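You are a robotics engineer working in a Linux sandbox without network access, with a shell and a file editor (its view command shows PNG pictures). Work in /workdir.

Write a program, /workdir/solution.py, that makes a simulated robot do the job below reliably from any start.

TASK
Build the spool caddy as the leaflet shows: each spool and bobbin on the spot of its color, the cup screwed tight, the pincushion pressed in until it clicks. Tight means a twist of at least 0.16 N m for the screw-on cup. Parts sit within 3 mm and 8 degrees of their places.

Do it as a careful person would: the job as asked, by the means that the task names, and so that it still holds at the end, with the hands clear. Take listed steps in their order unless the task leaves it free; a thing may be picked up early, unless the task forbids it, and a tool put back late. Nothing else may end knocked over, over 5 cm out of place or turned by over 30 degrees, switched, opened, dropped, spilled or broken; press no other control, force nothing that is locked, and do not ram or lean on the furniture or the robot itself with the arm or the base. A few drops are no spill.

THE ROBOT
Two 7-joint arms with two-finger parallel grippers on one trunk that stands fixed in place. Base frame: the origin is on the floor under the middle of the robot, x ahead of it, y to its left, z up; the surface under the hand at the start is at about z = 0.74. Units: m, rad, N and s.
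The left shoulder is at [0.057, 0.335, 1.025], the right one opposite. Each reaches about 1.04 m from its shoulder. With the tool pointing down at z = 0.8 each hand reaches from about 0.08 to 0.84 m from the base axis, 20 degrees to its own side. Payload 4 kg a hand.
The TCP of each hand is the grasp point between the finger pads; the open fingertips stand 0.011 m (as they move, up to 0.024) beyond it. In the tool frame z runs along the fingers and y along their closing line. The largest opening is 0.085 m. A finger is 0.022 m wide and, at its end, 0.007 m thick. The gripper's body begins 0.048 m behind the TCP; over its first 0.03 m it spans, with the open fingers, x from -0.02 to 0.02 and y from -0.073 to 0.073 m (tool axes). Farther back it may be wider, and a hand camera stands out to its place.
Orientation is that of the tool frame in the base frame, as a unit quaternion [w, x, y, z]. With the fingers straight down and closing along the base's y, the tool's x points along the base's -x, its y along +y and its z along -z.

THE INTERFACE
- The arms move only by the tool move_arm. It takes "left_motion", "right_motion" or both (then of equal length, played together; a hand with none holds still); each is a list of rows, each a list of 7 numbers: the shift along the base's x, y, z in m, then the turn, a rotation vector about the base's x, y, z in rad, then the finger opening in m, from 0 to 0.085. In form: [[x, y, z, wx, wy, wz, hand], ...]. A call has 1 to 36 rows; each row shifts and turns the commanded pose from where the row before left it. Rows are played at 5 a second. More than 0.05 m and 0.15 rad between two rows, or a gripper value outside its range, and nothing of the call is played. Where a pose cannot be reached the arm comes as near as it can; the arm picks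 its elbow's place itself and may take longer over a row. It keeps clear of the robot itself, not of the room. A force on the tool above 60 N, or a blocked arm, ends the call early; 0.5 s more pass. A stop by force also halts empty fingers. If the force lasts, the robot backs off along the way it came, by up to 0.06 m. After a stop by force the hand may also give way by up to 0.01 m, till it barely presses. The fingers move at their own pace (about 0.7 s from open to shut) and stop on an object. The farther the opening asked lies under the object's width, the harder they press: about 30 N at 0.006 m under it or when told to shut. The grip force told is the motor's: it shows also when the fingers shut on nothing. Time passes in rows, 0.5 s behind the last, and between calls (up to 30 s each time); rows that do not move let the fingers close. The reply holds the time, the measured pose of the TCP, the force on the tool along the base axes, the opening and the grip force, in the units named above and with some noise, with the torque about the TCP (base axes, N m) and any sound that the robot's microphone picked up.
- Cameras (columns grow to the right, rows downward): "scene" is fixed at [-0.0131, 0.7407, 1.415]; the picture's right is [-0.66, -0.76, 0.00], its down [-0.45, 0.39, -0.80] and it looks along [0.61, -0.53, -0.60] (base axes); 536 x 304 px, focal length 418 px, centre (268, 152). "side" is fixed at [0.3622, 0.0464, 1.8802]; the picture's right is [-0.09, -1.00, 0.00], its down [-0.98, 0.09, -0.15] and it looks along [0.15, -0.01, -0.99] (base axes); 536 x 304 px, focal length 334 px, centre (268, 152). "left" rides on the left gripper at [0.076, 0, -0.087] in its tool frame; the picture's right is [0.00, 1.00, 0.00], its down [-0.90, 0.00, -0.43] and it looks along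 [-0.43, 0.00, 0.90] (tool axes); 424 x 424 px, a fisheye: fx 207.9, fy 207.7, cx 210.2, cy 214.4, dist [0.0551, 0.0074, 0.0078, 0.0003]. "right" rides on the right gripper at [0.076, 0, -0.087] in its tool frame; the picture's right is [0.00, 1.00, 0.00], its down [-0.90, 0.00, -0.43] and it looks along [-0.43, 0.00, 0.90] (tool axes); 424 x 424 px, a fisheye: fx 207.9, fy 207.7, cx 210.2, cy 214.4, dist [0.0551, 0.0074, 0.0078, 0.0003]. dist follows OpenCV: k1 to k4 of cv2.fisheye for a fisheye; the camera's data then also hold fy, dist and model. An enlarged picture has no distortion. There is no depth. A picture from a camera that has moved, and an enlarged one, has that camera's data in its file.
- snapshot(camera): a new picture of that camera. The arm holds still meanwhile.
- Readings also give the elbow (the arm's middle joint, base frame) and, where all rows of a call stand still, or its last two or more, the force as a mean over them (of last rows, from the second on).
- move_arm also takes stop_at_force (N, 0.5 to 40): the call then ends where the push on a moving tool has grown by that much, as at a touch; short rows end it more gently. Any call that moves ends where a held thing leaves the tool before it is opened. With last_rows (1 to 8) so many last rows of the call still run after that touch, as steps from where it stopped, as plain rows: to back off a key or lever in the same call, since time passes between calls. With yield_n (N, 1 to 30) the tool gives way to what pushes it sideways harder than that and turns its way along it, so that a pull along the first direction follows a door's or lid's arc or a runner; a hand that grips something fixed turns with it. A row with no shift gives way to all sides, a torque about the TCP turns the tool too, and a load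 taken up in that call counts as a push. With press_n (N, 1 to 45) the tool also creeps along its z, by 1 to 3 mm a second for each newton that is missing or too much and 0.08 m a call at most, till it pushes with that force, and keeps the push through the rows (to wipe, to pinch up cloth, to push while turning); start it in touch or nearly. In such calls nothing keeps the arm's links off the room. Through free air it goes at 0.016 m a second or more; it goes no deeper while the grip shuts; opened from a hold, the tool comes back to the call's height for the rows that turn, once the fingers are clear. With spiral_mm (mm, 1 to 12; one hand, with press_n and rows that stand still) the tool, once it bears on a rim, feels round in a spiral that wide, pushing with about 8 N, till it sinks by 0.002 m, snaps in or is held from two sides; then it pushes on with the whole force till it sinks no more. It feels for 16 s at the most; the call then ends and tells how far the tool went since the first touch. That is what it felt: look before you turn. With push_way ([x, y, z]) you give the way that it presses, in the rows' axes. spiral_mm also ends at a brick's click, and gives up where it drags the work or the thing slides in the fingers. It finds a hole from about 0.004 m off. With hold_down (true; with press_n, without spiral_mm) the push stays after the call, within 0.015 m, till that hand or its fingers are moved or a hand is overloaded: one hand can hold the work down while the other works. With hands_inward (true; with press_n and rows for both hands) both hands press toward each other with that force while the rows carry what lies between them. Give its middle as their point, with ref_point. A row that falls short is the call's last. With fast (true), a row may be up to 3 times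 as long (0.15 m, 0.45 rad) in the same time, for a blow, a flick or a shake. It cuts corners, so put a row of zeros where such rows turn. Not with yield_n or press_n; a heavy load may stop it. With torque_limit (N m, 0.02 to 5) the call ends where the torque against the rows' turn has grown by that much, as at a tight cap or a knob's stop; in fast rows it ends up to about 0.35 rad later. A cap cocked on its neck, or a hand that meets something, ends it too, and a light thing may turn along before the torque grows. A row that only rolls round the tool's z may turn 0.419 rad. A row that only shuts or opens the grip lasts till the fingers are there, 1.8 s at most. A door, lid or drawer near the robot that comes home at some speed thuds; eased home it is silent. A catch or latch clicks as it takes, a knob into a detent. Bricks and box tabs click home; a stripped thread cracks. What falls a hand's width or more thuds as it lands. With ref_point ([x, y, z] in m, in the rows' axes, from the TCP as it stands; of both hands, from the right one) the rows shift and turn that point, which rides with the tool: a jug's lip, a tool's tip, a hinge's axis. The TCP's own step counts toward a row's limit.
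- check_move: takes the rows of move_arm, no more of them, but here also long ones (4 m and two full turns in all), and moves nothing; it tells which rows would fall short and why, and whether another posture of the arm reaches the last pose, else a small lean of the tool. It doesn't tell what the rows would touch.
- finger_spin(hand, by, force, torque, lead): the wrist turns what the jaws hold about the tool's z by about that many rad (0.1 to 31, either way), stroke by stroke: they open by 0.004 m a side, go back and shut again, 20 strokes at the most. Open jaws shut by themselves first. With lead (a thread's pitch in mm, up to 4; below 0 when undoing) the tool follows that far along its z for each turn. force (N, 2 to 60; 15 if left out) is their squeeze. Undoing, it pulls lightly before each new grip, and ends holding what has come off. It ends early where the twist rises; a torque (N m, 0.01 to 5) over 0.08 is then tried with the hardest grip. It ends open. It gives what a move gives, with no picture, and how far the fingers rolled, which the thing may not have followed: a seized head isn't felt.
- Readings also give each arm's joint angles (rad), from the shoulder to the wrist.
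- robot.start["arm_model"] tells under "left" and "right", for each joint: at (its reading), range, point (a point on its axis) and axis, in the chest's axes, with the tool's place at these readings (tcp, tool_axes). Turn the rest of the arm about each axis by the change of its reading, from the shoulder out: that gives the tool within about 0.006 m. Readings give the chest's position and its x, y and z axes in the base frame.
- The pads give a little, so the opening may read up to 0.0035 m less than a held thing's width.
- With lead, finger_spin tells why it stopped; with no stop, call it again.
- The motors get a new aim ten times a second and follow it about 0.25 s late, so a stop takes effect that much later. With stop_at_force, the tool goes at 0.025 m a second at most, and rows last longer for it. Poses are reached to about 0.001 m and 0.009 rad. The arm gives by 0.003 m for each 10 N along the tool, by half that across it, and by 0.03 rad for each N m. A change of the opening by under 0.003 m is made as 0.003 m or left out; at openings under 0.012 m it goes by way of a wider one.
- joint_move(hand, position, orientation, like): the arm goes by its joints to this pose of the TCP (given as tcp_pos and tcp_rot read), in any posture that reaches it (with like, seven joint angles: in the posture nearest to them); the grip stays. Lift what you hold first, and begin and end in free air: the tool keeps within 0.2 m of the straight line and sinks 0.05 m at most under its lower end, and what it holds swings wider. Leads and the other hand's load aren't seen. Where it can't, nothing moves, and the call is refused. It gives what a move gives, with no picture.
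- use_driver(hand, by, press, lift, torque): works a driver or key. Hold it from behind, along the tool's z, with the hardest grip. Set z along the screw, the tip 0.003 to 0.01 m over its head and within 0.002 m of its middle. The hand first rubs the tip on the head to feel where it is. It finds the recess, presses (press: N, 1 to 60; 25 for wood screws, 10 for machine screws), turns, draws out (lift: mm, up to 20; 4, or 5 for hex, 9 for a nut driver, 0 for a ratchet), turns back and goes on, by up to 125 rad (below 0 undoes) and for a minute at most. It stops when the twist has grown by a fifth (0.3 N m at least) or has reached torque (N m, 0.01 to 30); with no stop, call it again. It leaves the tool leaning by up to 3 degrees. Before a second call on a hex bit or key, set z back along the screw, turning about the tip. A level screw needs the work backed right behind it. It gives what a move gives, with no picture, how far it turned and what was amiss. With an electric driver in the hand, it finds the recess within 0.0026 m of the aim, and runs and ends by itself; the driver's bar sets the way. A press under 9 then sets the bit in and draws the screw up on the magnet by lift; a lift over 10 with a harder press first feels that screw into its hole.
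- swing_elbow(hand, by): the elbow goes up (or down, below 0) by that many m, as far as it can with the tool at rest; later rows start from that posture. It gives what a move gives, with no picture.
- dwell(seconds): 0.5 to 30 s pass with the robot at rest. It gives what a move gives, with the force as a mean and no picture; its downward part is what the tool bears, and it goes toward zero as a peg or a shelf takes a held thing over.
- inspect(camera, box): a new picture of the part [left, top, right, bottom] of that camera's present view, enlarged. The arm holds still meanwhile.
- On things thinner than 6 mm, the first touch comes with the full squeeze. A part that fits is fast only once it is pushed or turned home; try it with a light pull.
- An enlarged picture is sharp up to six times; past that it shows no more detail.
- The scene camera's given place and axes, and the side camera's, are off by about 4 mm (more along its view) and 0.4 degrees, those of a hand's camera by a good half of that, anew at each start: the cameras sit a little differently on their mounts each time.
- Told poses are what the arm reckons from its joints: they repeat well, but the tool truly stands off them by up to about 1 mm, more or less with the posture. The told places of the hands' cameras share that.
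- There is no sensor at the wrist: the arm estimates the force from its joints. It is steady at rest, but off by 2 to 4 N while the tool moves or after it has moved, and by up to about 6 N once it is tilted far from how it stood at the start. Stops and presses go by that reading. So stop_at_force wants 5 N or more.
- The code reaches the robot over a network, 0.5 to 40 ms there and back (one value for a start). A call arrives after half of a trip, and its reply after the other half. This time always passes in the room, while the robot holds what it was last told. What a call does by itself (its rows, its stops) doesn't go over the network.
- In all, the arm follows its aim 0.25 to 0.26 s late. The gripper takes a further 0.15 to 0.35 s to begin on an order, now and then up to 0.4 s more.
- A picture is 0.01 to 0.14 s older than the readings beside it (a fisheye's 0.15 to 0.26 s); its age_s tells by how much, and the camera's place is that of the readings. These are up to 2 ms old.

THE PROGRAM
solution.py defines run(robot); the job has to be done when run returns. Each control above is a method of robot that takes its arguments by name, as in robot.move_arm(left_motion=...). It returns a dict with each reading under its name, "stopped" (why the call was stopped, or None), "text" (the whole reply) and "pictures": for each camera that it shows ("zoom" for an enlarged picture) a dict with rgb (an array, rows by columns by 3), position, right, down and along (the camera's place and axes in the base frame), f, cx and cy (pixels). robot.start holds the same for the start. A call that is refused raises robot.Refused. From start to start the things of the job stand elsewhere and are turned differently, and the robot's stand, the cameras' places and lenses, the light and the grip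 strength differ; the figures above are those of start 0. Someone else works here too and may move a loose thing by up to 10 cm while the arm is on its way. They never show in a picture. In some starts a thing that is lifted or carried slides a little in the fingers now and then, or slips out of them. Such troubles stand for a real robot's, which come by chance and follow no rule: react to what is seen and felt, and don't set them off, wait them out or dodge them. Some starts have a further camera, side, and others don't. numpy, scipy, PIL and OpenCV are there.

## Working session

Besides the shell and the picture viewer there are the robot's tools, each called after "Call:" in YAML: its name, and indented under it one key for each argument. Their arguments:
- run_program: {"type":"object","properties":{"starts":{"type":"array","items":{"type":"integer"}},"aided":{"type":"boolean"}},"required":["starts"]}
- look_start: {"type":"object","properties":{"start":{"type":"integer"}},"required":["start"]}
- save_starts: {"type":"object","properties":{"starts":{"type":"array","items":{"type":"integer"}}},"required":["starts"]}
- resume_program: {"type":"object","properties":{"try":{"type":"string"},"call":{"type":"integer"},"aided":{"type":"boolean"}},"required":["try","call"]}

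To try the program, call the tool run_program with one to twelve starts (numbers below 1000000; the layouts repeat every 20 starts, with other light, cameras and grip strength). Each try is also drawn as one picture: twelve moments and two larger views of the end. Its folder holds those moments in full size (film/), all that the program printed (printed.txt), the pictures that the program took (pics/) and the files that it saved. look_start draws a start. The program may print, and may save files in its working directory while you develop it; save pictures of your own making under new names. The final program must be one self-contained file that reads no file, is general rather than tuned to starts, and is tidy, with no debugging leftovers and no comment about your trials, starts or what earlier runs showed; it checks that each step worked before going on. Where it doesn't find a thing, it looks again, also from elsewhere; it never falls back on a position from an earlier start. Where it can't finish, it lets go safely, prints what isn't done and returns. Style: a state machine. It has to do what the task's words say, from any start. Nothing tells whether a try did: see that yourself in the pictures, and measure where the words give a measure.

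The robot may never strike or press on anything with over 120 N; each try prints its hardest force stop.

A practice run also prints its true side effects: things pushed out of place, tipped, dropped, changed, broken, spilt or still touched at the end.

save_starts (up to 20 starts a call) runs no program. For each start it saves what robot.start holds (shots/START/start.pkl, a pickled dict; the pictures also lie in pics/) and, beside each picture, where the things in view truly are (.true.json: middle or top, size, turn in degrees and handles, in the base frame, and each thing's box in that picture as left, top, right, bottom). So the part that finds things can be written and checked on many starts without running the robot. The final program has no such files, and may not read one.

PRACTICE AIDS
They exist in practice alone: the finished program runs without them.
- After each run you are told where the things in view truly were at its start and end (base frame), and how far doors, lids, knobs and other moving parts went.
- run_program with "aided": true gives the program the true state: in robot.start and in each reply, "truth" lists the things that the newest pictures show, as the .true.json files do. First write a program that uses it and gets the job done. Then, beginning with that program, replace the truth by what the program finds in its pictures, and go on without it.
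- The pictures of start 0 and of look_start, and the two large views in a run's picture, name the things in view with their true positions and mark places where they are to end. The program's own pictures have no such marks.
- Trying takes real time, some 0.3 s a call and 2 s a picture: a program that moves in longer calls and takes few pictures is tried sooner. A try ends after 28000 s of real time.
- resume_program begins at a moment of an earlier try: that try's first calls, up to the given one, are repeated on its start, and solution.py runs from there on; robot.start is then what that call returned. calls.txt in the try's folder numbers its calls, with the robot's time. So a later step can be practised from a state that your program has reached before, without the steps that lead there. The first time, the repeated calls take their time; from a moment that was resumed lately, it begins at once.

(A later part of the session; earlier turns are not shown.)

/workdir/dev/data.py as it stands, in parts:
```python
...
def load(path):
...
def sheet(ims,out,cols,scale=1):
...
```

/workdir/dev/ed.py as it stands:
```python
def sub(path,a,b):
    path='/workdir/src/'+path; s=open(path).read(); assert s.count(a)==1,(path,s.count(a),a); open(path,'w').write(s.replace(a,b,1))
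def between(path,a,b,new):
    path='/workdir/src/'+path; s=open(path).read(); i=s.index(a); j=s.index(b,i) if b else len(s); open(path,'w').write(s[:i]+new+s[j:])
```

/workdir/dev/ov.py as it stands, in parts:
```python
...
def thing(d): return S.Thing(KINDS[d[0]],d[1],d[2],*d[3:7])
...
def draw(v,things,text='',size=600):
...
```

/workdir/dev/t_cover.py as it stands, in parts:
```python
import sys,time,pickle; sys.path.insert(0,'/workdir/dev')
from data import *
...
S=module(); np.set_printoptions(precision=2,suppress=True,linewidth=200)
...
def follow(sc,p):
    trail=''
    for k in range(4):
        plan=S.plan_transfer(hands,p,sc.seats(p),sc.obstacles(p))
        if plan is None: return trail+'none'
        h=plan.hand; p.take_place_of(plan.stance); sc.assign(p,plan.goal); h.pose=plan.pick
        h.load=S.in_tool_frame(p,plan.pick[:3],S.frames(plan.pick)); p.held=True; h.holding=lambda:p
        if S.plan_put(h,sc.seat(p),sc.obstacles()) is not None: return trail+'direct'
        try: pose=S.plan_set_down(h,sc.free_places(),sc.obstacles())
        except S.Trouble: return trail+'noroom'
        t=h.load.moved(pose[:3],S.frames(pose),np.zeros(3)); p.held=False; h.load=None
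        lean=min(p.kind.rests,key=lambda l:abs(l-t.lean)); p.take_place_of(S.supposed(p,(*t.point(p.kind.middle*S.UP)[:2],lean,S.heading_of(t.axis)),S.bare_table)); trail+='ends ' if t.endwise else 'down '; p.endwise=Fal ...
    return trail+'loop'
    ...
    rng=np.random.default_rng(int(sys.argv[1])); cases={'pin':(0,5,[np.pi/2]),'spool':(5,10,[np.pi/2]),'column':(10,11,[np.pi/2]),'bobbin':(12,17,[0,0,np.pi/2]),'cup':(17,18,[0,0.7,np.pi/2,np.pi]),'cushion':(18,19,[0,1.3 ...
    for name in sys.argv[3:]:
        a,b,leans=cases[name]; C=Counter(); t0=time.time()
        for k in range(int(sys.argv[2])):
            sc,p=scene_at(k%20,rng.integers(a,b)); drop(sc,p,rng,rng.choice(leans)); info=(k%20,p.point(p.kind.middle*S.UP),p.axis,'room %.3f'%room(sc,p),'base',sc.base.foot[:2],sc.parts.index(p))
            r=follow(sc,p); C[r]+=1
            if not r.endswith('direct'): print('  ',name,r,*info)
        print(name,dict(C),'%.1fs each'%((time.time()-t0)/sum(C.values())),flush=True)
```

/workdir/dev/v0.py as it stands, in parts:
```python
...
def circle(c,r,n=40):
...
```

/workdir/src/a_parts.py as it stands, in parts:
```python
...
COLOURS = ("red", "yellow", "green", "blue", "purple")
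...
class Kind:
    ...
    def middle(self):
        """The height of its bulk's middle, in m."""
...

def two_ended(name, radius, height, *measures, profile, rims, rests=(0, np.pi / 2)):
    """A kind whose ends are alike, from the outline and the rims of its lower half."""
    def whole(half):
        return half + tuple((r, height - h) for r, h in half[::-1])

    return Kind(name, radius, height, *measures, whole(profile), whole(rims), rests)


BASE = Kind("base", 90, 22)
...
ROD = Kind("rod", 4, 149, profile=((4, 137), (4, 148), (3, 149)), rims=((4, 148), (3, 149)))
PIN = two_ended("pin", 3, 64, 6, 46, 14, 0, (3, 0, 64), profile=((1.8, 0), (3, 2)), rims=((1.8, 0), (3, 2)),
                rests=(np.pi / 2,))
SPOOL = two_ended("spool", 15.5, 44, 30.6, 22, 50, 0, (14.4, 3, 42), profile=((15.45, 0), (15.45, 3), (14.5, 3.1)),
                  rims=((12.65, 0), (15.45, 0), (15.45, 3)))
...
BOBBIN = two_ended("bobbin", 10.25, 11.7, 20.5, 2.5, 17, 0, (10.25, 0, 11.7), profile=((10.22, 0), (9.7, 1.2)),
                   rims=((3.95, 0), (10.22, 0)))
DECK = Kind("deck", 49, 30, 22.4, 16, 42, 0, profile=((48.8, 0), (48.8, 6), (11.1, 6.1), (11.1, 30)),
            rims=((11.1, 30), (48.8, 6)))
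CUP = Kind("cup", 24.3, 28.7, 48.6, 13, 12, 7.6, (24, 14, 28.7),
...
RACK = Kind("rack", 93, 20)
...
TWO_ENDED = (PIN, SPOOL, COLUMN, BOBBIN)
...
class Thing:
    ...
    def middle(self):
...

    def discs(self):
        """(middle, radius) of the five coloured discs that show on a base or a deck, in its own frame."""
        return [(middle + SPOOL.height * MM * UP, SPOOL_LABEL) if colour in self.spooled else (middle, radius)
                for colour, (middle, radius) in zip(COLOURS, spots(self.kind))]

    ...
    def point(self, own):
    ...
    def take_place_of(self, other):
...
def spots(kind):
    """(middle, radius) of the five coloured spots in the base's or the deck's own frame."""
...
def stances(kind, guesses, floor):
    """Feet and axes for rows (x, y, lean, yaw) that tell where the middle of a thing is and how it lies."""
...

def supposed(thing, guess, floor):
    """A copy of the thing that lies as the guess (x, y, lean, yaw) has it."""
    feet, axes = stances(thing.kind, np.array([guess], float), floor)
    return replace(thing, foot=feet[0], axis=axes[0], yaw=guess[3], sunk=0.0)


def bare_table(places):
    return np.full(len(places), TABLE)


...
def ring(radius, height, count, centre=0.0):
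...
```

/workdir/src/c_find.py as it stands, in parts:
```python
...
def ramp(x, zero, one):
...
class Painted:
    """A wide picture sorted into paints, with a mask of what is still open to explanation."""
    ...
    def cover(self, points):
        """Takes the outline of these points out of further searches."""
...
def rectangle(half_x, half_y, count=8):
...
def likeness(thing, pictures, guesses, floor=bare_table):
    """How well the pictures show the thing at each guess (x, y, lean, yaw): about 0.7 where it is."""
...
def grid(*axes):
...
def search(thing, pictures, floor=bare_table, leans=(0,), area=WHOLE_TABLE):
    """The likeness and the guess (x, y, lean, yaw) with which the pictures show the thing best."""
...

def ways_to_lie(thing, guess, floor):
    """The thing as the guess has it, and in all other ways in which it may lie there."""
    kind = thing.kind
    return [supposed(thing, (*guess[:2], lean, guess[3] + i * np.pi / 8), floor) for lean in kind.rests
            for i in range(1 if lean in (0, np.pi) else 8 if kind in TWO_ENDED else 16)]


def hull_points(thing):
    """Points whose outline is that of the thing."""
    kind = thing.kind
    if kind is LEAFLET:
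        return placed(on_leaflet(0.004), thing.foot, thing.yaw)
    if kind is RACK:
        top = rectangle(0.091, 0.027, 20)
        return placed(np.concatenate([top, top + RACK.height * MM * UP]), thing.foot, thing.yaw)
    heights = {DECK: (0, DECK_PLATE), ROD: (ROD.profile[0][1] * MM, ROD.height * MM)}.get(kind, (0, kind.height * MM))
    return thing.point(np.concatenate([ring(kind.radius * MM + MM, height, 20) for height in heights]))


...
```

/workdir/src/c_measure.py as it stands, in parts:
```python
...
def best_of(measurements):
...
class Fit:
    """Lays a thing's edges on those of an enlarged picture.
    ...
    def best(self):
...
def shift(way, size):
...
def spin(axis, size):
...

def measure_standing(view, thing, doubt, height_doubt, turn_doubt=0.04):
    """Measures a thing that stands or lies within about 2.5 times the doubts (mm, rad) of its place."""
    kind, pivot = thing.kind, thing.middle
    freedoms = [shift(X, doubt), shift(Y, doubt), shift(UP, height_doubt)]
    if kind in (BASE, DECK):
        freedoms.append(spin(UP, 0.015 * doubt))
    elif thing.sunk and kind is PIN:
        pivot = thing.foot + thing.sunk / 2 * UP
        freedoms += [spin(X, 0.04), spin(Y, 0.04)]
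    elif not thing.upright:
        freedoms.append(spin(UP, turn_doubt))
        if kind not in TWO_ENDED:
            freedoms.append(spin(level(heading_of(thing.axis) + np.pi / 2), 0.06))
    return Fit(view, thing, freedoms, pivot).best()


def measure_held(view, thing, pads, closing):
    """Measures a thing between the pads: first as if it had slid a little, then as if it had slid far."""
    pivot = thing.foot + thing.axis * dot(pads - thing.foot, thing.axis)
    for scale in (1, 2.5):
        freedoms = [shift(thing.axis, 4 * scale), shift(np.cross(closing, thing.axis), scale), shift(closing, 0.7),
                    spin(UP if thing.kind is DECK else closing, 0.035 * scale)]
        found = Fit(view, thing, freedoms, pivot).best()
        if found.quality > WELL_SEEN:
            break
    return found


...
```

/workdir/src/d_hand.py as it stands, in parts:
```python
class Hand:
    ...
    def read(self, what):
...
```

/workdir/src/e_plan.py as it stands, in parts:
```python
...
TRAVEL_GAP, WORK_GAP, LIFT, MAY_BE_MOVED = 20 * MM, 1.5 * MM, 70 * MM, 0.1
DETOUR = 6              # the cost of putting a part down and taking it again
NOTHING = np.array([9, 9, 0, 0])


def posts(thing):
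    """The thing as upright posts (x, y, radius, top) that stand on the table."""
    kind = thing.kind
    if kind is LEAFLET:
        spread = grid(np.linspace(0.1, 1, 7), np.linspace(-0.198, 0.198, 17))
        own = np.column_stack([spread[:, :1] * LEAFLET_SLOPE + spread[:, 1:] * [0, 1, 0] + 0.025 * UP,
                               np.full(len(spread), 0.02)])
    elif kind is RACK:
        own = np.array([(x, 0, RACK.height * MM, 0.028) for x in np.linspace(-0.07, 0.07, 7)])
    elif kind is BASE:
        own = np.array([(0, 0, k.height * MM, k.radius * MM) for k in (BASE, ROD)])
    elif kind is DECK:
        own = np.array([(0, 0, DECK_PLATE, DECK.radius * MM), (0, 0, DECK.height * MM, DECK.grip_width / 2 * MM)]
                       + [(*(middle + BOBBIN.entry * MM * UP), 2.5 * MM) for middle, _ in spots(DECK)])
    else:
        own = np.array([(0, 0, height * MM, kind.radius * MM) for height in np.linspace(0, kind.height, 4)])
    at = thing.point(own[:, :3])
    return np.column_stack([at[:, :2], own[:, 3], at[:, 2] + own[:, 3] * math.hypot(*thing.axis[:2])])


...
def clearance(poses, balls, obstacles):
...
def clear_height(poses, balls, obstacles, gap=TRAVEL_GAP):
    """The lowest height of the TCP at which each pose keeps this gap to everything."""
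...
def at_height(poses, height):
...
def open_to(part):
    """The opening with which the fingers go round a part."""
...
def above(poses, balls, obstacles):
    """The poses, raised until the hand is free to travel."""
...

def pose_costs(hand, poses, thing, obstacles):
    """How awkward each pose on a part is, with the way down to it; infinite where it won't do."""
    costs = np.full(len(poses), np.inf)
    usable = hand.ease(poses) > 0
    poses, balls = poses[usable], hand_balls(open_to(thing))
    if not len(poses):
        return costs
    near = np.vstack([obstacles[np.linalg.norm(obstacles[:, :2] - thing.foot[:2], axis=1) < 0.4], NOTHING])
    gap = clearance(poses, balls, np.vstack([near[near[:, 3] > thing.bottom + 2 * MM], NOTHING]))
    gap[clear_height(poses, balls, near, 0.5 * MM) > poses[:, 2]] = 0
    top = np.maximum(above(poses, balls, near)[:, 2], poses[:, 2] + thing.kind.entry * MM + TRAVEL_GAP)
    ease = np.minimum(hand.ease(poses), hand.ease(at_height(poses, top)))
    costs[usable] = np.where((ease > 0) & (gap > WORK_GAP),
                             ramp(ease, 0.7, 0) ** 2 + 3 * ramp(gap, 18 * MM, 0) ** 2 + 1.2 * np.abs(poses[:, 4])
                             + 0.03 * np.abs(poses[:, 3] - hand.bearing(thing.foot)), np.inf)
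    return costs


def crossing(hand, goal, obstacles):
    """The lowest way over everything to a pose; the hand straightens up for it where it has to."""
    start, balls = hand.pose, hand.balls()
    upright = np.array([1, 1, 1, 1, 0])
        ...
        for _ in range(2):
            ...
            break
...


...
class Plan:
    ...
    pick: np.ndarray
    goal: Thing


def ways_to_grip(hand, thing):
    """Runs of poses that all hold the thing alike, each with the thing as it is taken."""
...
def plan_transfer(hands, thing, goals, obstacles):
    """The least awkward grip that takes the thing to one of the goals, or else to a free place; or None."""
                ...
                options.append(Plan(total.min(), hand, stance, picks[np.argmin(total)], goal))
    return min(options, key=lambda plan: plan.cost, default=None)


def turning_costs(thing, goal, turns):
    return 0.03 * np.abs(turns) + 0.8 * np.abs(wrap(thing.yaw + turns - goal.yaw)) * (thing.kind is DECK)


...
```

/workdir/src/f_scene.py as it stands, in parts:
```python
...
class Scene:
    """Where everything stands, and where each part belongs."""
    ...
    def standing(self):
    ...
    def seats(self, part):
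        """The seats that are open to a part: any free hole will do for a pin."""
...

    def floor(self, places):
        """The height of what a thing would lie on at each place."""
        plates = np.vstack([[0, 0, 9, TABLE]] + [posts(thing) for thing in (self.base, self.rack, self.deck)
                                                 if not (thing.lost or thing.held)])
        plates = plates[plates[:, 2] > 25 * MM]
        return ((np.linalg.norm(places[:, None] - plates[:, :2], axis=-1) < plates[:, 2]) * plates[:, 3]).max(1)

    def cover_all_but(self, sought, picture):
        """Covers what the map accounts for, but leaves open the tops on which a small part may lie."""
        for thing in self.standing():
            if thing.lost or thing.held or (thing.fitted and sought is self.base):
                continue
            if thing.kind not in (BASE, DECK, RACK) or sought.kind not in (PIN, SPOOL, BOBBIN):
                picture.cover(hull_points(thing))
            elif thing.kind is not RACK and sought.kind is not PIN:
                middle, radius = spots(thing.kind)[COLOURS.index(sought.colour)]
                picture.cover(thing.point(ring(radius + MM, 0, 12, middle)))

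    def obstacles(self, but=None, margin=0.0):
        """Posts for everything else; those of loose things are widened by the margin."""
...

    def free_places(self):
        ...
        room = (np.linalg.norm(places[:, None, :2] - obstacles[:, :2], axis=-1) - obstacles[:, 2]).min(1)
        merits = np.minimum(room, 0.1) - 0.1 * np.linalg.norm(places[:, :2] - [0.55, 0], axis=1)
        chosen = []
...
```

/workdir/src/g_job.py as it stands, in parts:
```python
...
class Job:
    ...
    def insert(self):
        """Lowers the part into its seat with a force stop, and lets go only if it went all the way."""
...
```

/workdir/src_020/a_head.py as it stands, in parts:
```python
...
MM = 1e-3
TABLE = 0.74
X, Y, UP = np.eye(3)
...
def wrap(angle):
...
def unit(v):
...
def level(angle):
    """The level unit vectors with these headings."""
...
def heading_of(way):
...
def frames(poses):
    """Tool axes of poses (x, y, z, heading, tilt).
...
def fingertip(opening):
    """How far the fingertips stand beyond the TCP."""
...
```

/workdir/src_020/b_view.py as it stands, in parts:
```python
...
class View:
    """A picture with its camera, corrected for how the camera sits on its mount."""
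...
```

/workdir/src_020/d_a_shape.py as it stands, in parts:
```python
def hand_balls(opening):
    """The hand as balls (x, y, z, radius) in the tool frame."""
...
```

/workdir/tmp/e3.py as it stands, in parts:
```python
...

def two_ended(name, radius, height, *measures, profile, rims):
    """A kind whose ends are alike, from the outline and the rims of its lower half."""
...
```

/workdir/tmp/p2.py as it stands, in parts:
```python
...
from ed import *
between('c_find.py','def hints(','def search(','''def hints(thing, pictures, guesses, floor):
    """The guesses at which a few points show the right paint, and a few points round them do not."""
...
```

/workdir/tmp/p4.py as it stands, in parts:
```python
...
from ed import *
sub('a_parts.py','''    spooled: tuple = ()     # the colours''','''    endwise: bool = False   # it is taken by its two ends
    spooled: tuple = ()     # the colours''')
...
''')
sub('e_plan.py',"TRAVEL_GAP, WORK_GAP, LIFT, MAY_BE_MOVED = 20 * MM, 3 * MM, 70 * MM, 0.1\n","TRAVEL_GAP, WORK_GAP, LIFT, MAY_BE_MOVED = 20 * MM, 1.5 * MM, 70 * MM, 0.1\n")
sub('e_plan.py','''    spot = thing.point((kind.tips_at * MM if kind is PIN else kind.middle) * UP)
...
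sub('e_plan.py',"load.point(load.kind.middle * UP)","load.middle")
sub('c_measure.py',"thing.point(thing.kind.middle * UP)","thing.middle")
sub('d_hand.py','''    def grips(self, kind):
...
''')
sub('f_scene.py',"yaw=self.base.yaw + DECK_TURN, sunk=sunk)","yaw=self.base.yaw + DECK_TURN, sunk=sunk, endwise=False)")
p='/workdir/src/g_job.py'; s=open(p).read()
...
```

```bash
cd /workdir && cat > tmp/p5.py <<'EOF'
import sys,re; sys.path.insert(0,'/workdir/dev')
from ed import *
sub('e_plan.py','''        own = np.array([(0, 0, height * MM, kind.radius * MM) for height in np.linspace(0, kind.height, 4)])
''','''        aslant = math.sin(thing.lean)
        inset, count = aslant * kind.radius / 2, 2 + int(aslant * kind.height / kind.radius)
        own = np.array([(0, 0, height, kind.radius) for height in np.linspace(inset, kind.height - inset, count)]) * MM
''')
between('e_plan.py','def pose_costs(','def crossing(','''def gaps_at_work(poses, balls, thing, obstacles):
    """The room that the hand has beside a thing, where it may come close to what the thing stands on."""
    gaps = clearance(poses, balls, np.vstack([obstacles[obstacles[:, 3] > thing.bottom + 2 * MM], NOTHING]))
    return np.where(clear_height(poses, balls, obstacles, 0.5 * MM) > poses[..., 2], 0, gaps)


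def near_to(thing, obstacles):
    return np.vstack([obstacles[np.linalg.norm(obstacles[:, :2] - thing.foot[:2], axis=1) < 0.4], NOTHING])


def pose_costs(hand, poses, thing, obstacles, opening=None):
    """How awkward each pose on a part is, with the way down to it; infinite where it won't do."""
    costs = np.full(len(poses), np.inf)
    usable = hand.ease(poses) > 0
    poses, balls = poses[usable], hand_balls(open_to(thing) if opening is None else opening)
    if not len(poses):
        return costs
    near = np.vstack([obstacles[np.linalg.norm(obstacles[:, :2] - thing.foot[:2], axis=1) < 0.4], NOTHING])
    gap = clearance(poses, balls, np.vstack([near[near[:, 3] > thing.bottom + 2 * MM], NOTHING]))
    gap[clear_height(poses, balls, near, 0.5 * MM) > poses[:, 2]] = 0
    top = np.maximum(above(poses, balls, near)[:, 2], poses[:, 2] + thing.kind.entry * MM + TRAVEL_GAP)
    ease = np.minimum(hand.ease(poses), hand.ease(at_height(poses, top)))
    costs[usable] = np.where((ease > 0) & (gap > WORK_GAP),
                             ramp(ease, 0.7, 0) ** 2 + 3 * ramp(gap, 18 * MM, 0) ** 2 + 1.2 * np.abs(poses[:, 4])
                             + 0.03 * np.abs(poses[:, 3] - hand.bearing(thing.foot)), np.inf)
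    return costs


''')
between('e_plan.py','def gaps_at_work(','def pose_costs(','')
sub('e_plan.py','''    goal: Thing

''','''    goal: Thing
    push: np.ndarray = None     # the way that the shut fingers go from there, if the part is only nudged

''')
sub('e_plan.py','''def turning_costs(''','''def room_round(thing, obstacles):
    own, others = posts(thing), obstacles[obstacles[:, 3] > thing.bottom + 2 * MM]
    return (np.linalg.norm(own[:, None, :2] - others[:, :2], axis=-1) - own[:, 2:3] - others[:, 2]).min(initial=1)


def pushing_poses(hand, thing, way):
    """Poses that have the shut fingertips just behind the thing, and just over what it lies on."""
    bearing, aside = hand.bearing(thing.foot), np.cross(way, UP)
    headings = bearing + wrap(heading_of(way) + np.arange(4) * np.pi / 2 - bearing)
    poses = np.vstack([grid([x], [y], [0], headings, np.arange(-0.25, 1, 0.25))
                       for x, y, _ in thing.middle + np.outer([0, -6 * MM, 6 * MM], aside)])
    poses[:, :3] -= fingertip(0) * frames(poses)[..., 2]
    poses[:, 2] = clear_height(poses, hand_balls(0), [[0, 0, 9, thing.bottom]], MM)
    for _ in range(30):
        poses[clearance(poses, hand_balls(0), posts(thing)) < 2 * MM, :3] -= 3 * MM * way
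    return poses


def plan_nudge(hands, thing, goals, obstacles):
    """The push with shut fingertips after which the thing is best gripped, or else nearer to the robot; or None."""
    options, room = [], min(room_round(thing, obstacles), 0) - 2 * MM
    for way in level(heading_of(thing.axis) + np.arange(0, 2 * np.pi, np.pi / (4 if thing.upright else 2))):
        starts = {hand: pushing_poses(hand, thing, way) for hand in hands}
        costs = dict.fromkeys(hands, 0)
        for step in range(9):
            push = 0.01 * step * way
            pushed = replace(thing, foot=thing.foot + push)
            for hand in hands:
                costs[hand] = np.maximum(costs[hand], pose_costs(hand, starts[hand] + [*push, 0, 0], thing, obstacles, 0))
            hand = min(hands, key=lambda hand: costs[hand].min())
            if room_round(pushed, obstacles) < room or not np.isfinite(costs[hand].min()):
                break
            if step in (2, 4, 8):
                sequel = plan_transfer(hands, pushed, goals[:1], obstacles)
                cost = min(sequel.cost if sequel else np.inf, 30 + 300 * np.linalg.norm(pushed.foot[:2] - HANDY))
                options.append(Plan(costs[hand].min() + cost, hand, thing, starts[hand][np.argmin(costs[hand])],
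                                    goals[0], push + 6 * MM * way))
    return min(options, key=lambda plan: plan.cost, default=None)


def turning_costs(''')
sub('e_plan.py',"    return min(options, key=lambda plan: plan.cost, default=None)\n\n\ndef room_round","    return min(options, key=lambda plan: plan.cost, default=None)\n\n\ndef room_round")
sub('e_plan.py',"NOTHING = np.array([9, 9, 0, 0])\n","HANDY = (0.55, 0)       # the place on the table that both hands reach best\nNOTHING = np.array([9, 9, 0, 0])\n")
sub('f_scene.py',"places[:, :2] - [0.55, 0]","places[:, :2] - HANDY")
EOF
python3 tmp/p5.py; python3 - <<'EOF'
s=open('/workdir/dev/t_cover.py').read()
s=s.replace("        if plan is None: return trail+'none'\n","""        if plan is None:
            t0=time.time(); plan=S.plan_nudge(hands,p,sc.seats(p),sc.obstacles(p))
            if plan is None: return trail+'none'
            p.lost=True; p.take_place_of(S.supposed(p,(*(p.middle+plan.push-0.006*S.unit(plan.push))[:2],p.lean,S.heading_of(p.axis)),sc.floor)); p.lost=False
            trail+='push '; print('     push',p,plan.push,plan.pick[3:],'%.0fs'%(time.time()-t0)); continue
""").replace("for k in range(4):","for k in range(7):")
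open('/workdir/dev/t_cover.py','w').write(s)
EOF
(python3 dev/t_cover.py 1 80 pin spool > tmp/o1 & python3 dev/t_cover.py 2 60 bobbin column > tmp/o2; wait; cat tmp/o1 tmp/o2)
```

```text
   pin none 6 [ 0.76 -0.08  0.74] [ 0.24 -0.97  0.  ] room 0.000 base [ 0.61 -0.09] 2
   pin none 7 [0.72 0.48 0.74] [ 0.72 -0.69  0.  ] room 0.000 base [0.71 0.08] 4
     push pin [ 0.03 -0.03 -0.  ] [-2.39 -0.25] 1s
     push pin [-0.02 -0.08 -0.  ] [-0.2   0.75] 2s
     push pin [-0.02  0.01  0.  ] [-0.42  0.25] 1s
     push pin [ 0.05 -0.07  0.  ] [0.62 0.75] 2s
pin {'direct': 63, 'down direct': 6, 'ends direct': 5, 'none': 2, 'push ends direct': 2, 'push direct': 2} 0.9s each
     push purple spool [0.03 0.01 0.  ] [-1.32  0.  ] 1s
   spool none 5 [0.61 0.28 0.76] [-0.42  0.91  0.  ] room 0.003 base [ 0.63 -0.02] 6
     push yellow spool [-0.01  0.02  0.  ] [-1.1  -0.25] 1s
   spool none 4 [0.75 0.04 0.76] [-0.37 -0.93  0.  ] room 0.000 base [0.68 0.14] 5
   spool none 11 [0.6  0.22 0.76] [0.68 0.73 0.  ] room 0.001 base [0.64 0.11] 9
   spool none 4 [0.69 0.25 0.76] [-0.71 -0.7   0.  ] room 0.001 base [0.68 0.14] 6
spool {'push ends direct': 1, 'direct': 50, 'down direct': 3, 'none': 4, 'push direct': 1, 'ends direct': 21} 0.5s each
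   bobbin none 2 [0.56 0.04 0.75] [-0.34 -0.94  0.  ] room 0.000 base [ 0.62 -0.04] 15
     push yellow bobbin [0.   0.09 0.  ] [ 0.   -0.25] 4s
   bobbin none 18 [ 0.5  -0.31  0.77] [ 0.43 -0.9   0.  ] room 0.001 base [ 0.47 -0.23] 14
     push purple bobbin [-0.   -0.03  0.  ] [-1.57  0.25] 1s
   bobbin push none 1 [0.66 0.18 0.86] [0. 0. 1.] room 0.005 base [0.67 0.14] 16
   bobbin none 6 [ 0.54 -0.02  0.75] [ 1.   -0.05  0.  ] room 0.005 base [ 0.61 -0.09] 16
   bobbin none 0 [0.6  0.02 0.75] [0.94 0.34 0.  ] room 0.001 base [0.66 0.1 ] 13
   bobbin none 8 [0.62 0.03 0.86] [1.   0.08 0.  ] room 0.007 base [0.6 0. ] 13
   bobbin none 11 [0.66 0.04 0.77] [-0.02 -1.    0.  ] room 0.001 base [0.64 0.11] 13
   bobbin none 18 [ 0.51 -0.26  0.77] [0. 0. 1.] room 0.003 base [ 0.47 -0.23] 15
bobbin {'direct': 32, 'down direct': 19, 'none': 7, 'push direct': 1, 'push none': 1} 0.7s each
   column none 6 [ 0.51 -0.16  0.76] [ 0.1  -0.99  0.  ] room 0.002 base [ 0.61 -0.09] 10
   column none 19 [ 0.61 -0.05  0.78] [-0.95 -0.32  0.  ] room 0.001 base [ 0.61 -0.01] 10
   column none 0 [0.69 0.1  0.78] [0.84 0.54 0.  ] room 0.000 base [0.66 0.1 ] 10
     push column [0.01 0.08 0.  ] [-0.16  0.25] 1s
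     push column [-0.08  0.01  0.  ] [-0.16  0.5 ] 1s
   column none 6 [ 0.63 -0.11  0.78] [-0.71 -0.7   0.  ] room 0.001 base [ 0.61 -0.09] 10
     push column [0.02 0.02 0.  ] [0.88 0.75] 0s
     push column [0.02 0.02 0.  ] [0.88 0.75] 0s
     push column [ 0.02 -0.02  0.  ] [0.88 0.75] 0s
     push column [ 0.02 -0.02  0.  ] [0.88 0.75] 0s
   column push push push push none 9 [ 0.9  -0.27  0.76] [-0.77  0.64  0.  ] room 0.048 base [ 0.64 -0.01] 10
     push column [ 0.07 -0.06  0.  ] [0.87 0.  ] 2s
     push column [ 0.04 -0.02  0.  ] [1.23 0.5 ] 1s
     push column [ 0.02 -0.04 -0.  ] [0.44 0.75] 2s
   column none 9 [ 0.86 -0.23  0.76] [ 0.21 -0.98  0.  ] room 0.001 base [ 0.64 -0.01] 10
     push column [-0.07 -0.05  0.  ] [-0.96 -0.25] 2s
   column none 17 [ 0.8  -0.35  0.76] [0.16 0.99 0.  ] room 0.018 base [ 0.44 -0.02] 10
column {'direct': 45, 'none': 6, 'down direct': 3, 'push push direct': 1, 'push push push push none': 1, 'push direct': 4} 0.5s each
```

```bash
cd /workdir && python3 - <<'EOF'
s=open('/workdir/dev/t_cover.py').read()
s=s.replace("            if not r.endswith('direct'): print('  ',name,r,*info)\n","""            if not r.endswith('direct'):
                print('  ',name,r,*info); im=np.full((360,360,3),255,'u1'); c=p.middle[:2]; px=lambda q:tuple((180-(q[:2]-c)[::-1]*1200).astype(int).tolist())
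                for o in sorted(sc.obstacles(p)[1:].tolist(),key=lambda o:o[3]): cv2.circle(im,px(np.array(o)),int(o[2]*1200),[int(np.clip(230-(o[3]-0.74)*1500,0,255))]*3,-1)
                for o in S.posts(p): cv2.circle(im,px(o),int(o[2]*1200),(255,0,0),1)
                cv2.putText(im,f'{name} {k%20} {p.middle}',(4,16),0,0.5,(0,0,255),1); cv2.rectangle(im,(0,0),(359,359),0); ims.append(im); pickle.dump((k%20,sc.parts.index(p),p.foot,p.axis),open(f'/workdir/tmp/case_{name}{len(ims)}.pkl','wb'))
""").replace("    for name in sys.argv[3:]:\n","    ims=[]\n    for name in sys.argv[3:]:\n")+"    sheet(ims,f'/workdir/tmp/s{sys.argv[1]}.png',5)\n"
s=s.replace("; print('     push',p,plan.push,plan.pick[3:],'%.0fs'%(time.time()-t0))","")
open('/workdir/dev/t_cover.py','w').write(s)
EOF
(python3 dev/t_cover.py 1 80 pin spool > tmp/o1 & python3 dev/t_cover.py 2 60 bobbin column > tmp/o2; wait); python3 -c "
import cv2,numpy as np
a,b=cv2.imread('/workdir/tmp/s1.png'),cv2.imread('/workdir/tmp/s2.png'); cv2.imwrite('/workdir/tmp/a.png',cv2.resize(np.vstack([a,b]),None,fx=.8,fy=.8,interpolation=cv2.INTER_AREA))"
```

```text
(no output)
```

View /workdir/tmp/a.png

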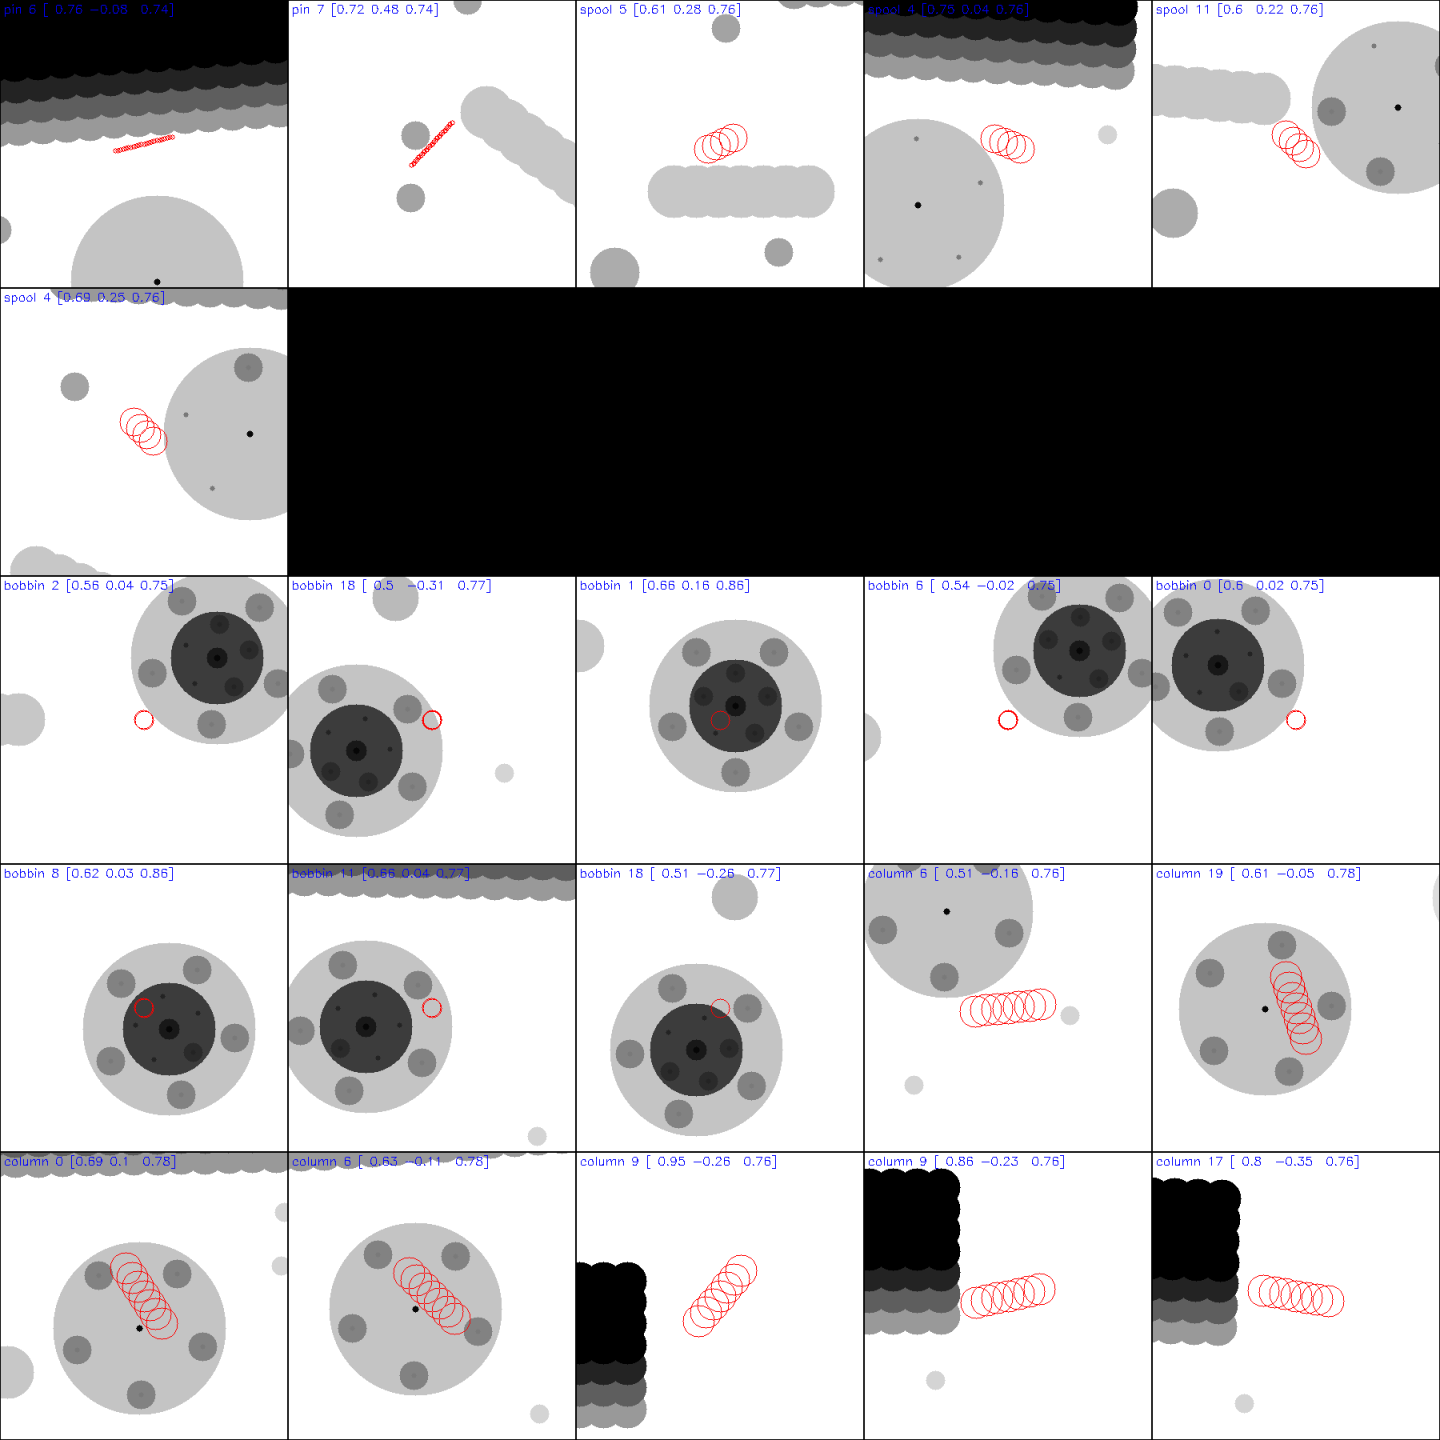

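```bash
cd /workdir && cat > tmp/p6.py <<'EOF'
import sys,re; sys.path.insert(0,'/workdir/dev')
from ed import *
between('e_plan.py','def plan_nudge(','def turning_costs(','''def plan_nudge(hands, thing, goals, obstacles):
    """The push with shut fingertips after which the thing is best gripped, or else nearer to the robot; or None."""
    options, least_room = [], min(room_round(thing, obstacles), 0) - 3 * MM
    for angle in np.arange(16) * np.pi / 8:
        way, costs = level(heading_of(thing.axis) + angle), dict.fromkeys(hands, 0)
        starts = {hand: pushing_poses(hand, thing, way) for hand in hands}
        for length in np.arange(9) / 100:
            pushed = replace(thing, foot=thing.foot + length * way)
            for hand in hands:
                poses = starts[hand] + [*(length * way), 0, 0]
                costs[hand] = np.maximum(costs[hand], pose_costs(hand, poses, thing, obstacles, opening=0))
            hand = min(hands, key=lambda hand: costs[hand].min())
            if room_round(pushed, obstacles) < least_room or not np.isfinite(costs[hand].min()):
                break
            if length in (0.02, 0.04, 0.08):
                sequel = plan_transfer(hands, pushed, goals[:1], obstacles)
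                cost = sequel.cost if sequel else 30 + 300 * np.linalg.norm(pushed.foot[:2] - HANDY)
                cost += costs[hand].min() + 3 * abs(math.sin(2 * angle)) * (not thing.upright)
                options.append(Plan(cost, hand, thing, starts[hand][np.argmin(costs[hand])], goals[0],
                                    (length + 4 * MM) * way))
    return min(options, key=lambda plan: plan.cost, default=None)


''')
EOF
python3 tmp/p6.py; sed -i 's/0.006\*S.unit/0.004*S.unit/' dev/t_cover.py; (python3 dev/t_cover.py 1 80 pin spool > tmp/o1 & python3 dev/t_cover.py 2 60 bobbin column > tmp/o2; wait; cat tmp/o1 tmp/o2)
```

```text
   pin none 6 [ 0.76 -0.08  0.74] [ 0.24 -0.97  0.  ] room 0.000 base [ 0.61 -0.09] 2
   pin none 7 [0.72 0.48 0.74] [ 0.72 -0.69  0.  ] room 0.000 base [0.71 0.08] 4
pin {'direct': 63, 'down direct': 6, 'ends direct': 5, 'none': 2, 'push direct': 3, 'push ends direct': 1} 1.1s each
   spool none 11 [0.6  0.22 0.76] [0.68 0.73 0.  ] room 0.001 base [0.64 0.11] 9
spool {'push ends direct': 1, 'direct': 50, 'down direct': 3, 'push direct': 4, 'ends direct': 21, 'none': 1} 0.8s each
   bobbin push none 1 [0.66 0.18 0.86] [0. 0. 1.] room 0.005 base [0.67 0.14] 16
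   bobbin push none 11 [0.66 0.04 0.77] [-0.02 -1.    0.  ] room 0.001 base [0.64 0.11] 13
   bobbin none 18 [ 0.51 -0.26  0.77] [0. 0. 1.] room 0.003 base [ 0.47 -0.23] 15
bobbin {'direct': 32, 'down direct': 19, 'push down direct': 4, 'push direct': 1, 'push none': 2, 'push ends down direct': 1, 'none': 1} 1.3s each
   column none 19 [ 0.61 -0.05  0.78] [-0.95 -0.32  0.  ] room 0.001 base [ 0.61 -0.01] 10
   column push push push none 0 [0.69 0.1  0.78] [0.84 0.54 0.  ] room 0.000 base [0.66 0.1 ] 10
   column none 6 [ 0.63 -0.11  0.78] [-0.71 -0.7   0.  ] room 0.001 base [ 0.61 -0.09] 10
   column push push push push push none 9 [ 0.86 -0.23  0.76] [ 0.21 -0.98  0.  ] room 0.001 base [ 0.64 -0.01] 10
   column push push push push push push push loop 17 [ 0.8  -0.35  0.76] [0.16 0.99 0.  ] room 0.018 base [ 0.44 -0.02] 10
column {'direct': 45, 'push direct': 7, 'down direct': 3, 'none': 2, 'push push push none': 1, 'push push push push push none': 1, 'push push push push push push push loop': 1} 1.3s each
```

```bash
cd /workdir && cat > tmp/p7.py <<'EOF'
import sys,re; sys.path.insert(0,'/workdir/dev')
from ed import *
sub('a_parts.py','''def two_ended(name, radius, height, *measures, profile, rims, rests=(0, np.pi / 2)):''','''def two_ended(name, radius, height, *measures, profile, rims):''')
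sub('a_parts.py',"whole(profile), whole(rims), rests)","whole(profile), whole(rims), (0, np.pi / 2))")
sub('a_parts.py',''', rims=((1.8, 0), (3, 2)),
                rests=(np.pi / 2,))''',''', rims=((1.8, 0), (3, 2)))''')
sub('a_parts.py',"            rims=((11.1, 30), (48.8, 6)))","            rims=((11.1, 30), (48.8, 6)), rests=(0, 0.22, 0.5))")
between('a_parts.py','def supposed(','def bare_table(','''def supposed(thing, guess, floor):
    """A copy of the thing that lies as the guess (x, y, lean, yaw) has it. A pin stands only in a hole."""
    feet, axes = stances(thing.kind, np.array([guess], float), floor)
    sunk = PIN.entry * MM if thing.kind is PIN and guess[2] == 0 else 0.0
    return replace(thing, foot=feet[0] - sunk * UP, axis=axes[0], yaw=guess[3], sunk=sunk, endwise=False)


''')
sub('a_parts.py','''    def discs(self):
''','''    def as_guess(self):
        """The one row (x, y, lean, yaw) that tells how it lies."""
        if self.kind.bulk and not self.upright:
            return np.array([[*self.middle[:2], self.lean, heading_of(self.axis)]])
        return np.array([[*self.middle[:2], 0, self.yaw]])

    def discs(self):
''')
between('c_find.py','def ways_to_lie(','def hull_points(','''def ways_to_lie(thing, guess, floor):
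    """The thing as the guess has it, and in all other ways in which it may lie there."""
    kind = thing.kind
    return [replace(supposed(thing, (*guess[:2], lean, guess[3] + i * np.pi / 8), floor), yaw=guess[3])
            for lean in kind.rests for i in range(1 if lean in (0, np.pi) else 8 if kind in TWO_ENDED else 16)]


''')
between('c_measure.py','def measure_standing(','def measure_held(','''def measure_standing(view, thing, doubt, height_doubt, turn_doubt=0.04):
    """Measures a thing that stands or lies within about 2.5 times the doubts (mm, rad) of its place."""
    kind, pivot = thing.kind, thing.middle
    propped = kind is DECK and thing.lean > 0.05
    freedoms = [shift(X, doubt), shift(Y, doubt), shift(UP, 2 * doubt if propped else height_doubt)]
    if kind in (BASE, DECK):
        freedoms += [spin(thing.axis, 0.015 * doubt)] + [spin(X, 0.06), spin(Y, 0.06)] * propped
    elif thing.sunk and kind is PIN:
        pivot = thing.foot + thing.sunk / 2 * UP
        freedoms += [spin(X, 0.04), spin(Y, 0.04)]
    elif not thing.upright:
        freedoms.append(spin(UP, turn_doubt))
        if kind not in TWO_ENDED:
            freedoms.append(spin(level(heading_of(thing.axis) + np.pi / 2), 0.06))
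    return Fit(view, thing, freedoms, pivot).best()


''')
EOF
python3 tmp/p7.py; cat > dev/t_replay.py <<'EOF'
# replays the seeks of runs: t_replay.py run...
import sys,time; sys.path.insert(0,'/workdir/dev')
from ov import *
def seeks(run):
    L=pickle.load(open(f'/workdir/runs/{run}/log.pkl','rb')); D=pickle.load(open(f'/workdir/runs/{run}/maps.pkl','rb')); M=D['maps']
    def view(c):
        p=dict(next(iter(L[c][2]['pictures'].values()))); p['rgb']=cv2.imdecode(p['png'],cv2.IMREAD_UNCHANGED); return S.View(p,D['mounts'][L[c][1]['camera']])
    for (c0,name,things),(c1,_,after) in zip(M,M[1:]):
        if name!='seek': continue
        sc=S.Scene()
        for t,d in zip(sc.things,things):
            if d: t.colour,t.foot,t.yaw,t.axis,t.sunk,t.spooled,t.fitted,t.held,t.lost=d[1:]
        t=next(t for t in sc.things if t.lost); t.fitted=False
        calls=[c for c in range(c0+1,c1+1) if L[c][0] in ('snapshot','inspect')]; wide=[c for c in calls if L[c][0]=='snapshot'][:3]
        if len(wide)<3 or t.kind in (S.RACK,S.BASE): continue
        z=[c for c in calls if L[c][0]=='inspect' and c>wide[-1]][:1]
        yield sc,t,[S.Painted(view(c),D['tints'][L[c][1]['camera']]) for c in wide],z and view(z[0]),z
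if __name__=='__main__':
  ims=[]
  for run in sys.argv[2:]:
    for sc,t,P,z,c in seeks(run):
        for p in P: sc.cover_all_but(t,p)
        t0=time.time(); score,g=S.search(t,P,sc.floor,t.kind.rests[:2] if t.kind.bulk else (0,),t.foot[:2,None]+[-0.25,0.25]); t1=time.time()
        if not z: print(run,t,'%.2f'%score,g,'no zoom'); continue
        fits=[]
        for s in S.ways_to_lie(t,g,sc.floor):
            try: fits.append(S.measure_standing(z,s,5,0.4,0.1))
            except S.Trouble: pass
        if not fits: print(run,t,'%.2f'%score,g,'out'); continue
        fits.sort(key=lambda m:-m.quality); like=lambda m:S.likeness(t,P,m.thing.as_guess(),sc.floor)[0]
        b=S.best_of([fits[0],S.measure_standing(z,fits[0].thing,3,0.4)]); other=[m for m in fits if abs(m.thing.axis@b.thing.axis)<0.9]
        print(run[-8:],c,t,'lead %.2f'%score,g[2:],'q%.2f like %.2f lean %.2f'%(b.quality,like(b),b.thing.lean),'| other',' '.join('%.2f/%.2f'%(m.quality,like(m)) for m in other[:3]),'%.0f+%.0fs'%(t1-t0,time.time()-t1),flush=True)
        ims.append(draw(z,[b.thing],f"{run[-8:]} {c} q{b.quality:.2f}",300))
  sheet(ims,f'/workdir/tmp/s{sys.argv[1]}.png',6)
EOF
(python3 dev/t_replay.py 1 020_start10 021_start101 021_start108 > tmp/o1 2>&1 & python3 dev/t_replay.py 2 021_start102 021_start105 > tmp/o2 2>&1; wait; cat tmp/o1 tmp/o2)
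```

```text
_start10 [178] green spool lead 0.72 [1.57 2.78] q0.94 like 0.62 lean 1.57 | other 0.31/0.20 0.31/0.56 0.28/0.46 0+3s
_start10 [215] blue spool lead 0.71 [0.   0.08] q1.00 like 0.64 lean 0.00 | other 0.22/0.32 0.20/0.41 0.20/0.35 0+2s
start101 [61] pin lead 0.86 [1.57 2.36] q0.94 like 0.83 lean 1.57 | other 0.52/0.17 0.31/0.03 0.21/0.04 0+2s
start101 [304] deck lead 0.93 [0.   4.22] q0.93 like 0.92 lean 0.00 | other 0.43/0.92 0.36/0.92 0.34/0.92 1+17s
start101 [360] yellow bobbin lead 0.86 [1.57 0.97] q0.86 like 0.85 lean 0.00 | other 0.40/0.68 0.37/0.70 0.37/0.67 0+2s
start101 [379] yellow bobbin lead 0.80 [0. 0.] q0.86 like 0.80 lean 0.00 | other 0.41/0.43 0.38/0.46 0.36/0.48 0+2s
start101 [452] purple bobbin lead 0.91 [ 0.   -0.08] q0.76 like 0.91 lean 0.00 | other 0.42/0.58 0.39/0.60 0.37/0.59 0+2s
start101 [491] cup lead 0.93 [0.7  2.57] q0.76 like 0.92 lean 3.12 | other 0.44/0.62 0.44/0.64 0.43/0.56 0+9s
start101 [511] cup lead 0.92 [0.7  0.31] q0.90 like 0.92 lean 0.00 | other 0.69/0.92 0.67/0.90 0.64/0.92 0+10s
start108 [100] pin lead 0.73 [1.57 0.39] q0.83 like 0.73 lean 1.57 | other 0.33/0.01 0.14/0.00 0.12/0.25 0+2s
start108 [161] pin lead 0.61 [0.   0.08] q0.89 like 0.43 lean 0.00 | other 0.53/0.06 0.52/0.06 0.45/0.06 0+2s
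start108 [175] pin lead 0.50 [0.   0.08] q0.89 like 0.47 lean 0.01 | other 0.51/0.06 0.50/0.00 0.40/0.01 0+2s
021_start108 pin 0.50 [ 0.65  0.24  0.   -0.18] out
021_start108 pin 0.54 [ 0.65  0.23  0.   -0.18] out
021_start108 pin 0.57 [ 0.65  0.23  0.   -0.08] out
021_start108 pin 0.00 [ 0.69 -0.03  0.   -0.08] out
021_start108 pin 0.69 [0.64 0.26 1.57 1.73] out
021_start108 pin 0.67 [0.64 0.26 1.57 1.78] out
start102 [51] pin lead 0.82 [1.57 1.55] q0.81 like 0.66 lean 1.57 | other 0.39/0.11 0.38/0.09 0.31/-0.01 0+2s
start102 [217] green spool lead 0.85 [ 0.   -0.08] q0.92 like 0.74 lean 1.57 | other 0.44/0.76 0.43/0.59 0.35/0.55 0+3s
start102 [242] blue spool lead 0.84 [1.57 1.57] q0.91 like 0.78 lean 1.57 | other 0.40/0.46 0.40/0.48 0.37/0.50 0+3s
start102 [250] blue bobbin lead 0.92 [ 0.   -0.03] q0.79 like 0.90 lean 0.00 | other 0.48/0.69 0.40/0.65 0.39/0.63 0+2s
start102 [288] purple spool lead 0.67 [0.   0.08] q0.94 like 0.66 lean 0.00 | other 0.36/0.30 0.31/0.36 0.21/0.31 0+3s
start102 [344] deck lead 0.92 [0.  3.8] q0.91 like 0.92 lean 0.00 | other 0.41/0.92 0.36/0.92 0.28/0.90 1+19s
start102 [374] deck lead 0.14 [0.   2.59] q0.35 like -0.01 lean 0.19 | other 0.32/0.03 0.28/0.12 0.27/0.08 0+19s
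021_start102 deck 0.14 [0.83 0.04 0.   5.29] out
start105 [70] pin lead 0.91 [1.57 2.85] q0.72 like 0.89 lean 1.57 | other 0.48/0.31 0.48/0.18 0.42/0.19 0+2s
start105 [110] pin lead 0.84 [1.57 1.26] q0.80 like 0.81 lean 1.57 | other 0.42/0.10 0.41/-0.31 0.22/0.15 0+2s
start105 [170] pin lead 0.87 [1.57 0.37] q0.80 like 0.85 lean 1.57 | other 0.49/0.06 0.19/0.12 0.14/0.09 0+2s
start105 [282] yellow spool lead 0.93 [1.57 0.  ] q0.91 like 0.92 lean 1.57 | other 0.35/0.61 0.31/0.56 0.29/0.66 0+2s
start105 [351] blue spool lead 0.75 [0.   0.16] q0.93 like 0.76 lean 0.00 | other 0.30/0.52 0.26/0.23 0.25/0.48 0+2s
start105 [456] red bobbin lead 0.87 [1.57 2.54] q0.86 like 0.91 lean 0.00 | other 0.45/0.65 0.44/0.60 0.44/0.76 0+1s
start105 [550] purple bobbin lead 0.92 [ 0.   -0.08] q0.86 like 0.92 lean 0.00 | other 0.49/0.66 0.44/0.64 0.44/0.68 0+1s
start105 [588] cup lead 0.88 [0.7  0.47] q0.78 like 0.92 lean 3.12 | other 0.52/0.64 0.51/0.12 0.51/0.37 0+7s
start105 [609] cup lead 0.93 [0.7 0.5] q0.93 like 0.93 lean 0.00 | other 0.70/0.93 0.69/0.93 0.69/0.93 0+7s
```

```bash
cd /workdir && cat > tmp/p8.py <<'EOF'
import sys,re; sys.path.insert(0,'/workdir/dev')
from ed import *
between('f_scene.py','    def floor(self, places):','    def obstacles(','''    def floor(self, places):
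        """The height of what a thing would lie on at each place."""
        bearers = [thing for thing in (self.base, self.rack, self.deck) if not (thing.lost or thing.held)]
        plates = np.vstack([[0, 0, 9, TABLE], *map(posts, bearers + [self.column] * self.column.fitted)])
        plates = plates[plates[:, 2] > 15 * MM]
        return ((np.linalg.norm(places[:, None] - plates[:, :2], axis=-1) < plates[:, 2]) * plates[:, 3]).max(1)

    def cover_all_but(self, sought, picture):
        """Covers what the map accounts for, but leaves open the tops on which a part may lie."""
        for thing in self.standing():
            if thing.lost or thing.held or (sought in (self.base, self.deck) and (thing.fitted or thing is self.base)):
                continue
            if thing.kind not in (BASE, DECK, RACK) or sought.kind not in TWO_ENDED:
                picture.cover(hull_points(thing))
            elif thing.kind is not RACK and sought.kind in (SPOOL, BOBBIN):
                middle, radius = spots(thing.kind)[COLOURS.index(sought.colour)]
                picture.cover(thing.point(ring(radius + MM, 0, 12, middle)))

''')
sub('f_scene.py','sought.kind not in TWO_ENDED:','sought.kind not in (PIN, SPOOL, BOBBIN):')
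sub('f_scene.py','sought.kind in (SPOOL, BOBBIN):','sought.kind is not PIN:')
EOF
python3 tmp/p8.py; sed -i 's/t=next(t for t in sc.things if t.lost)/t=[t for t in sc.things if t.lost][-1]/; s/^        for p in P: sc.cover_all_but(t,p)/        if os.environ.get("K",t.kind.name)!=t.kind.name: continue\n        for p in P: sc.cover_all_but(t,p)/; s/^import sys,time;/import sys,time,os;/' dev/t_replay.py; (K=deck python3 dev/t_replay.py 1 021_start108 > tmp/o1 2>&1 & K=deck python3 dev/t_replay.py 2 021_start102 > tmp/o2 2>&1; wait; cat tmp/o1 tmp/o2); python3 -c "
import cv2,numpy as np
a,b=cv2.imread('/workdir/tmp/s1.png'),cv2.imread('/workdir/tmp/s2.png'); cv2.imwrite('/workdir/tmp/a.png',cv2.resize(np.hstack([a[:300,:900],b[:300,:900]]),None,fx=1,fy=1))"
```

```text
start108 [426] deck lead 0.93 [0.   0.76] q0.93 like 0.93 lean 0.00 | other 0.31/0.93 0.29/0.92 0.26/0.47 1+19s
start108 [446] deck lead 0.91 [0.   3.09] q0.94 like 0.89 lean 0.25 | other 0.37/0.62 0.32/0.75 0.25/0.57 1+12s
start108 [484] deck lead 0.90 [0.   3.06] q0.95 like 0.87 lean 0.25 | other 0.32/0.77 0.31/0.75 0.26/0.30 1+12s
start102 [344] deck lead 0.93 [0.  3.8] q0.91 like 0.92 lean 0.00 | other 0.41/0.92 0.36/0.92 0.28/0.90 1+20s
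021_start102 deck 0.87 [ 0.63 -0.04  0.    3.14] out
021_start102 deck 0.87 [ 0.62 -0.04  0.    3.06] out
```

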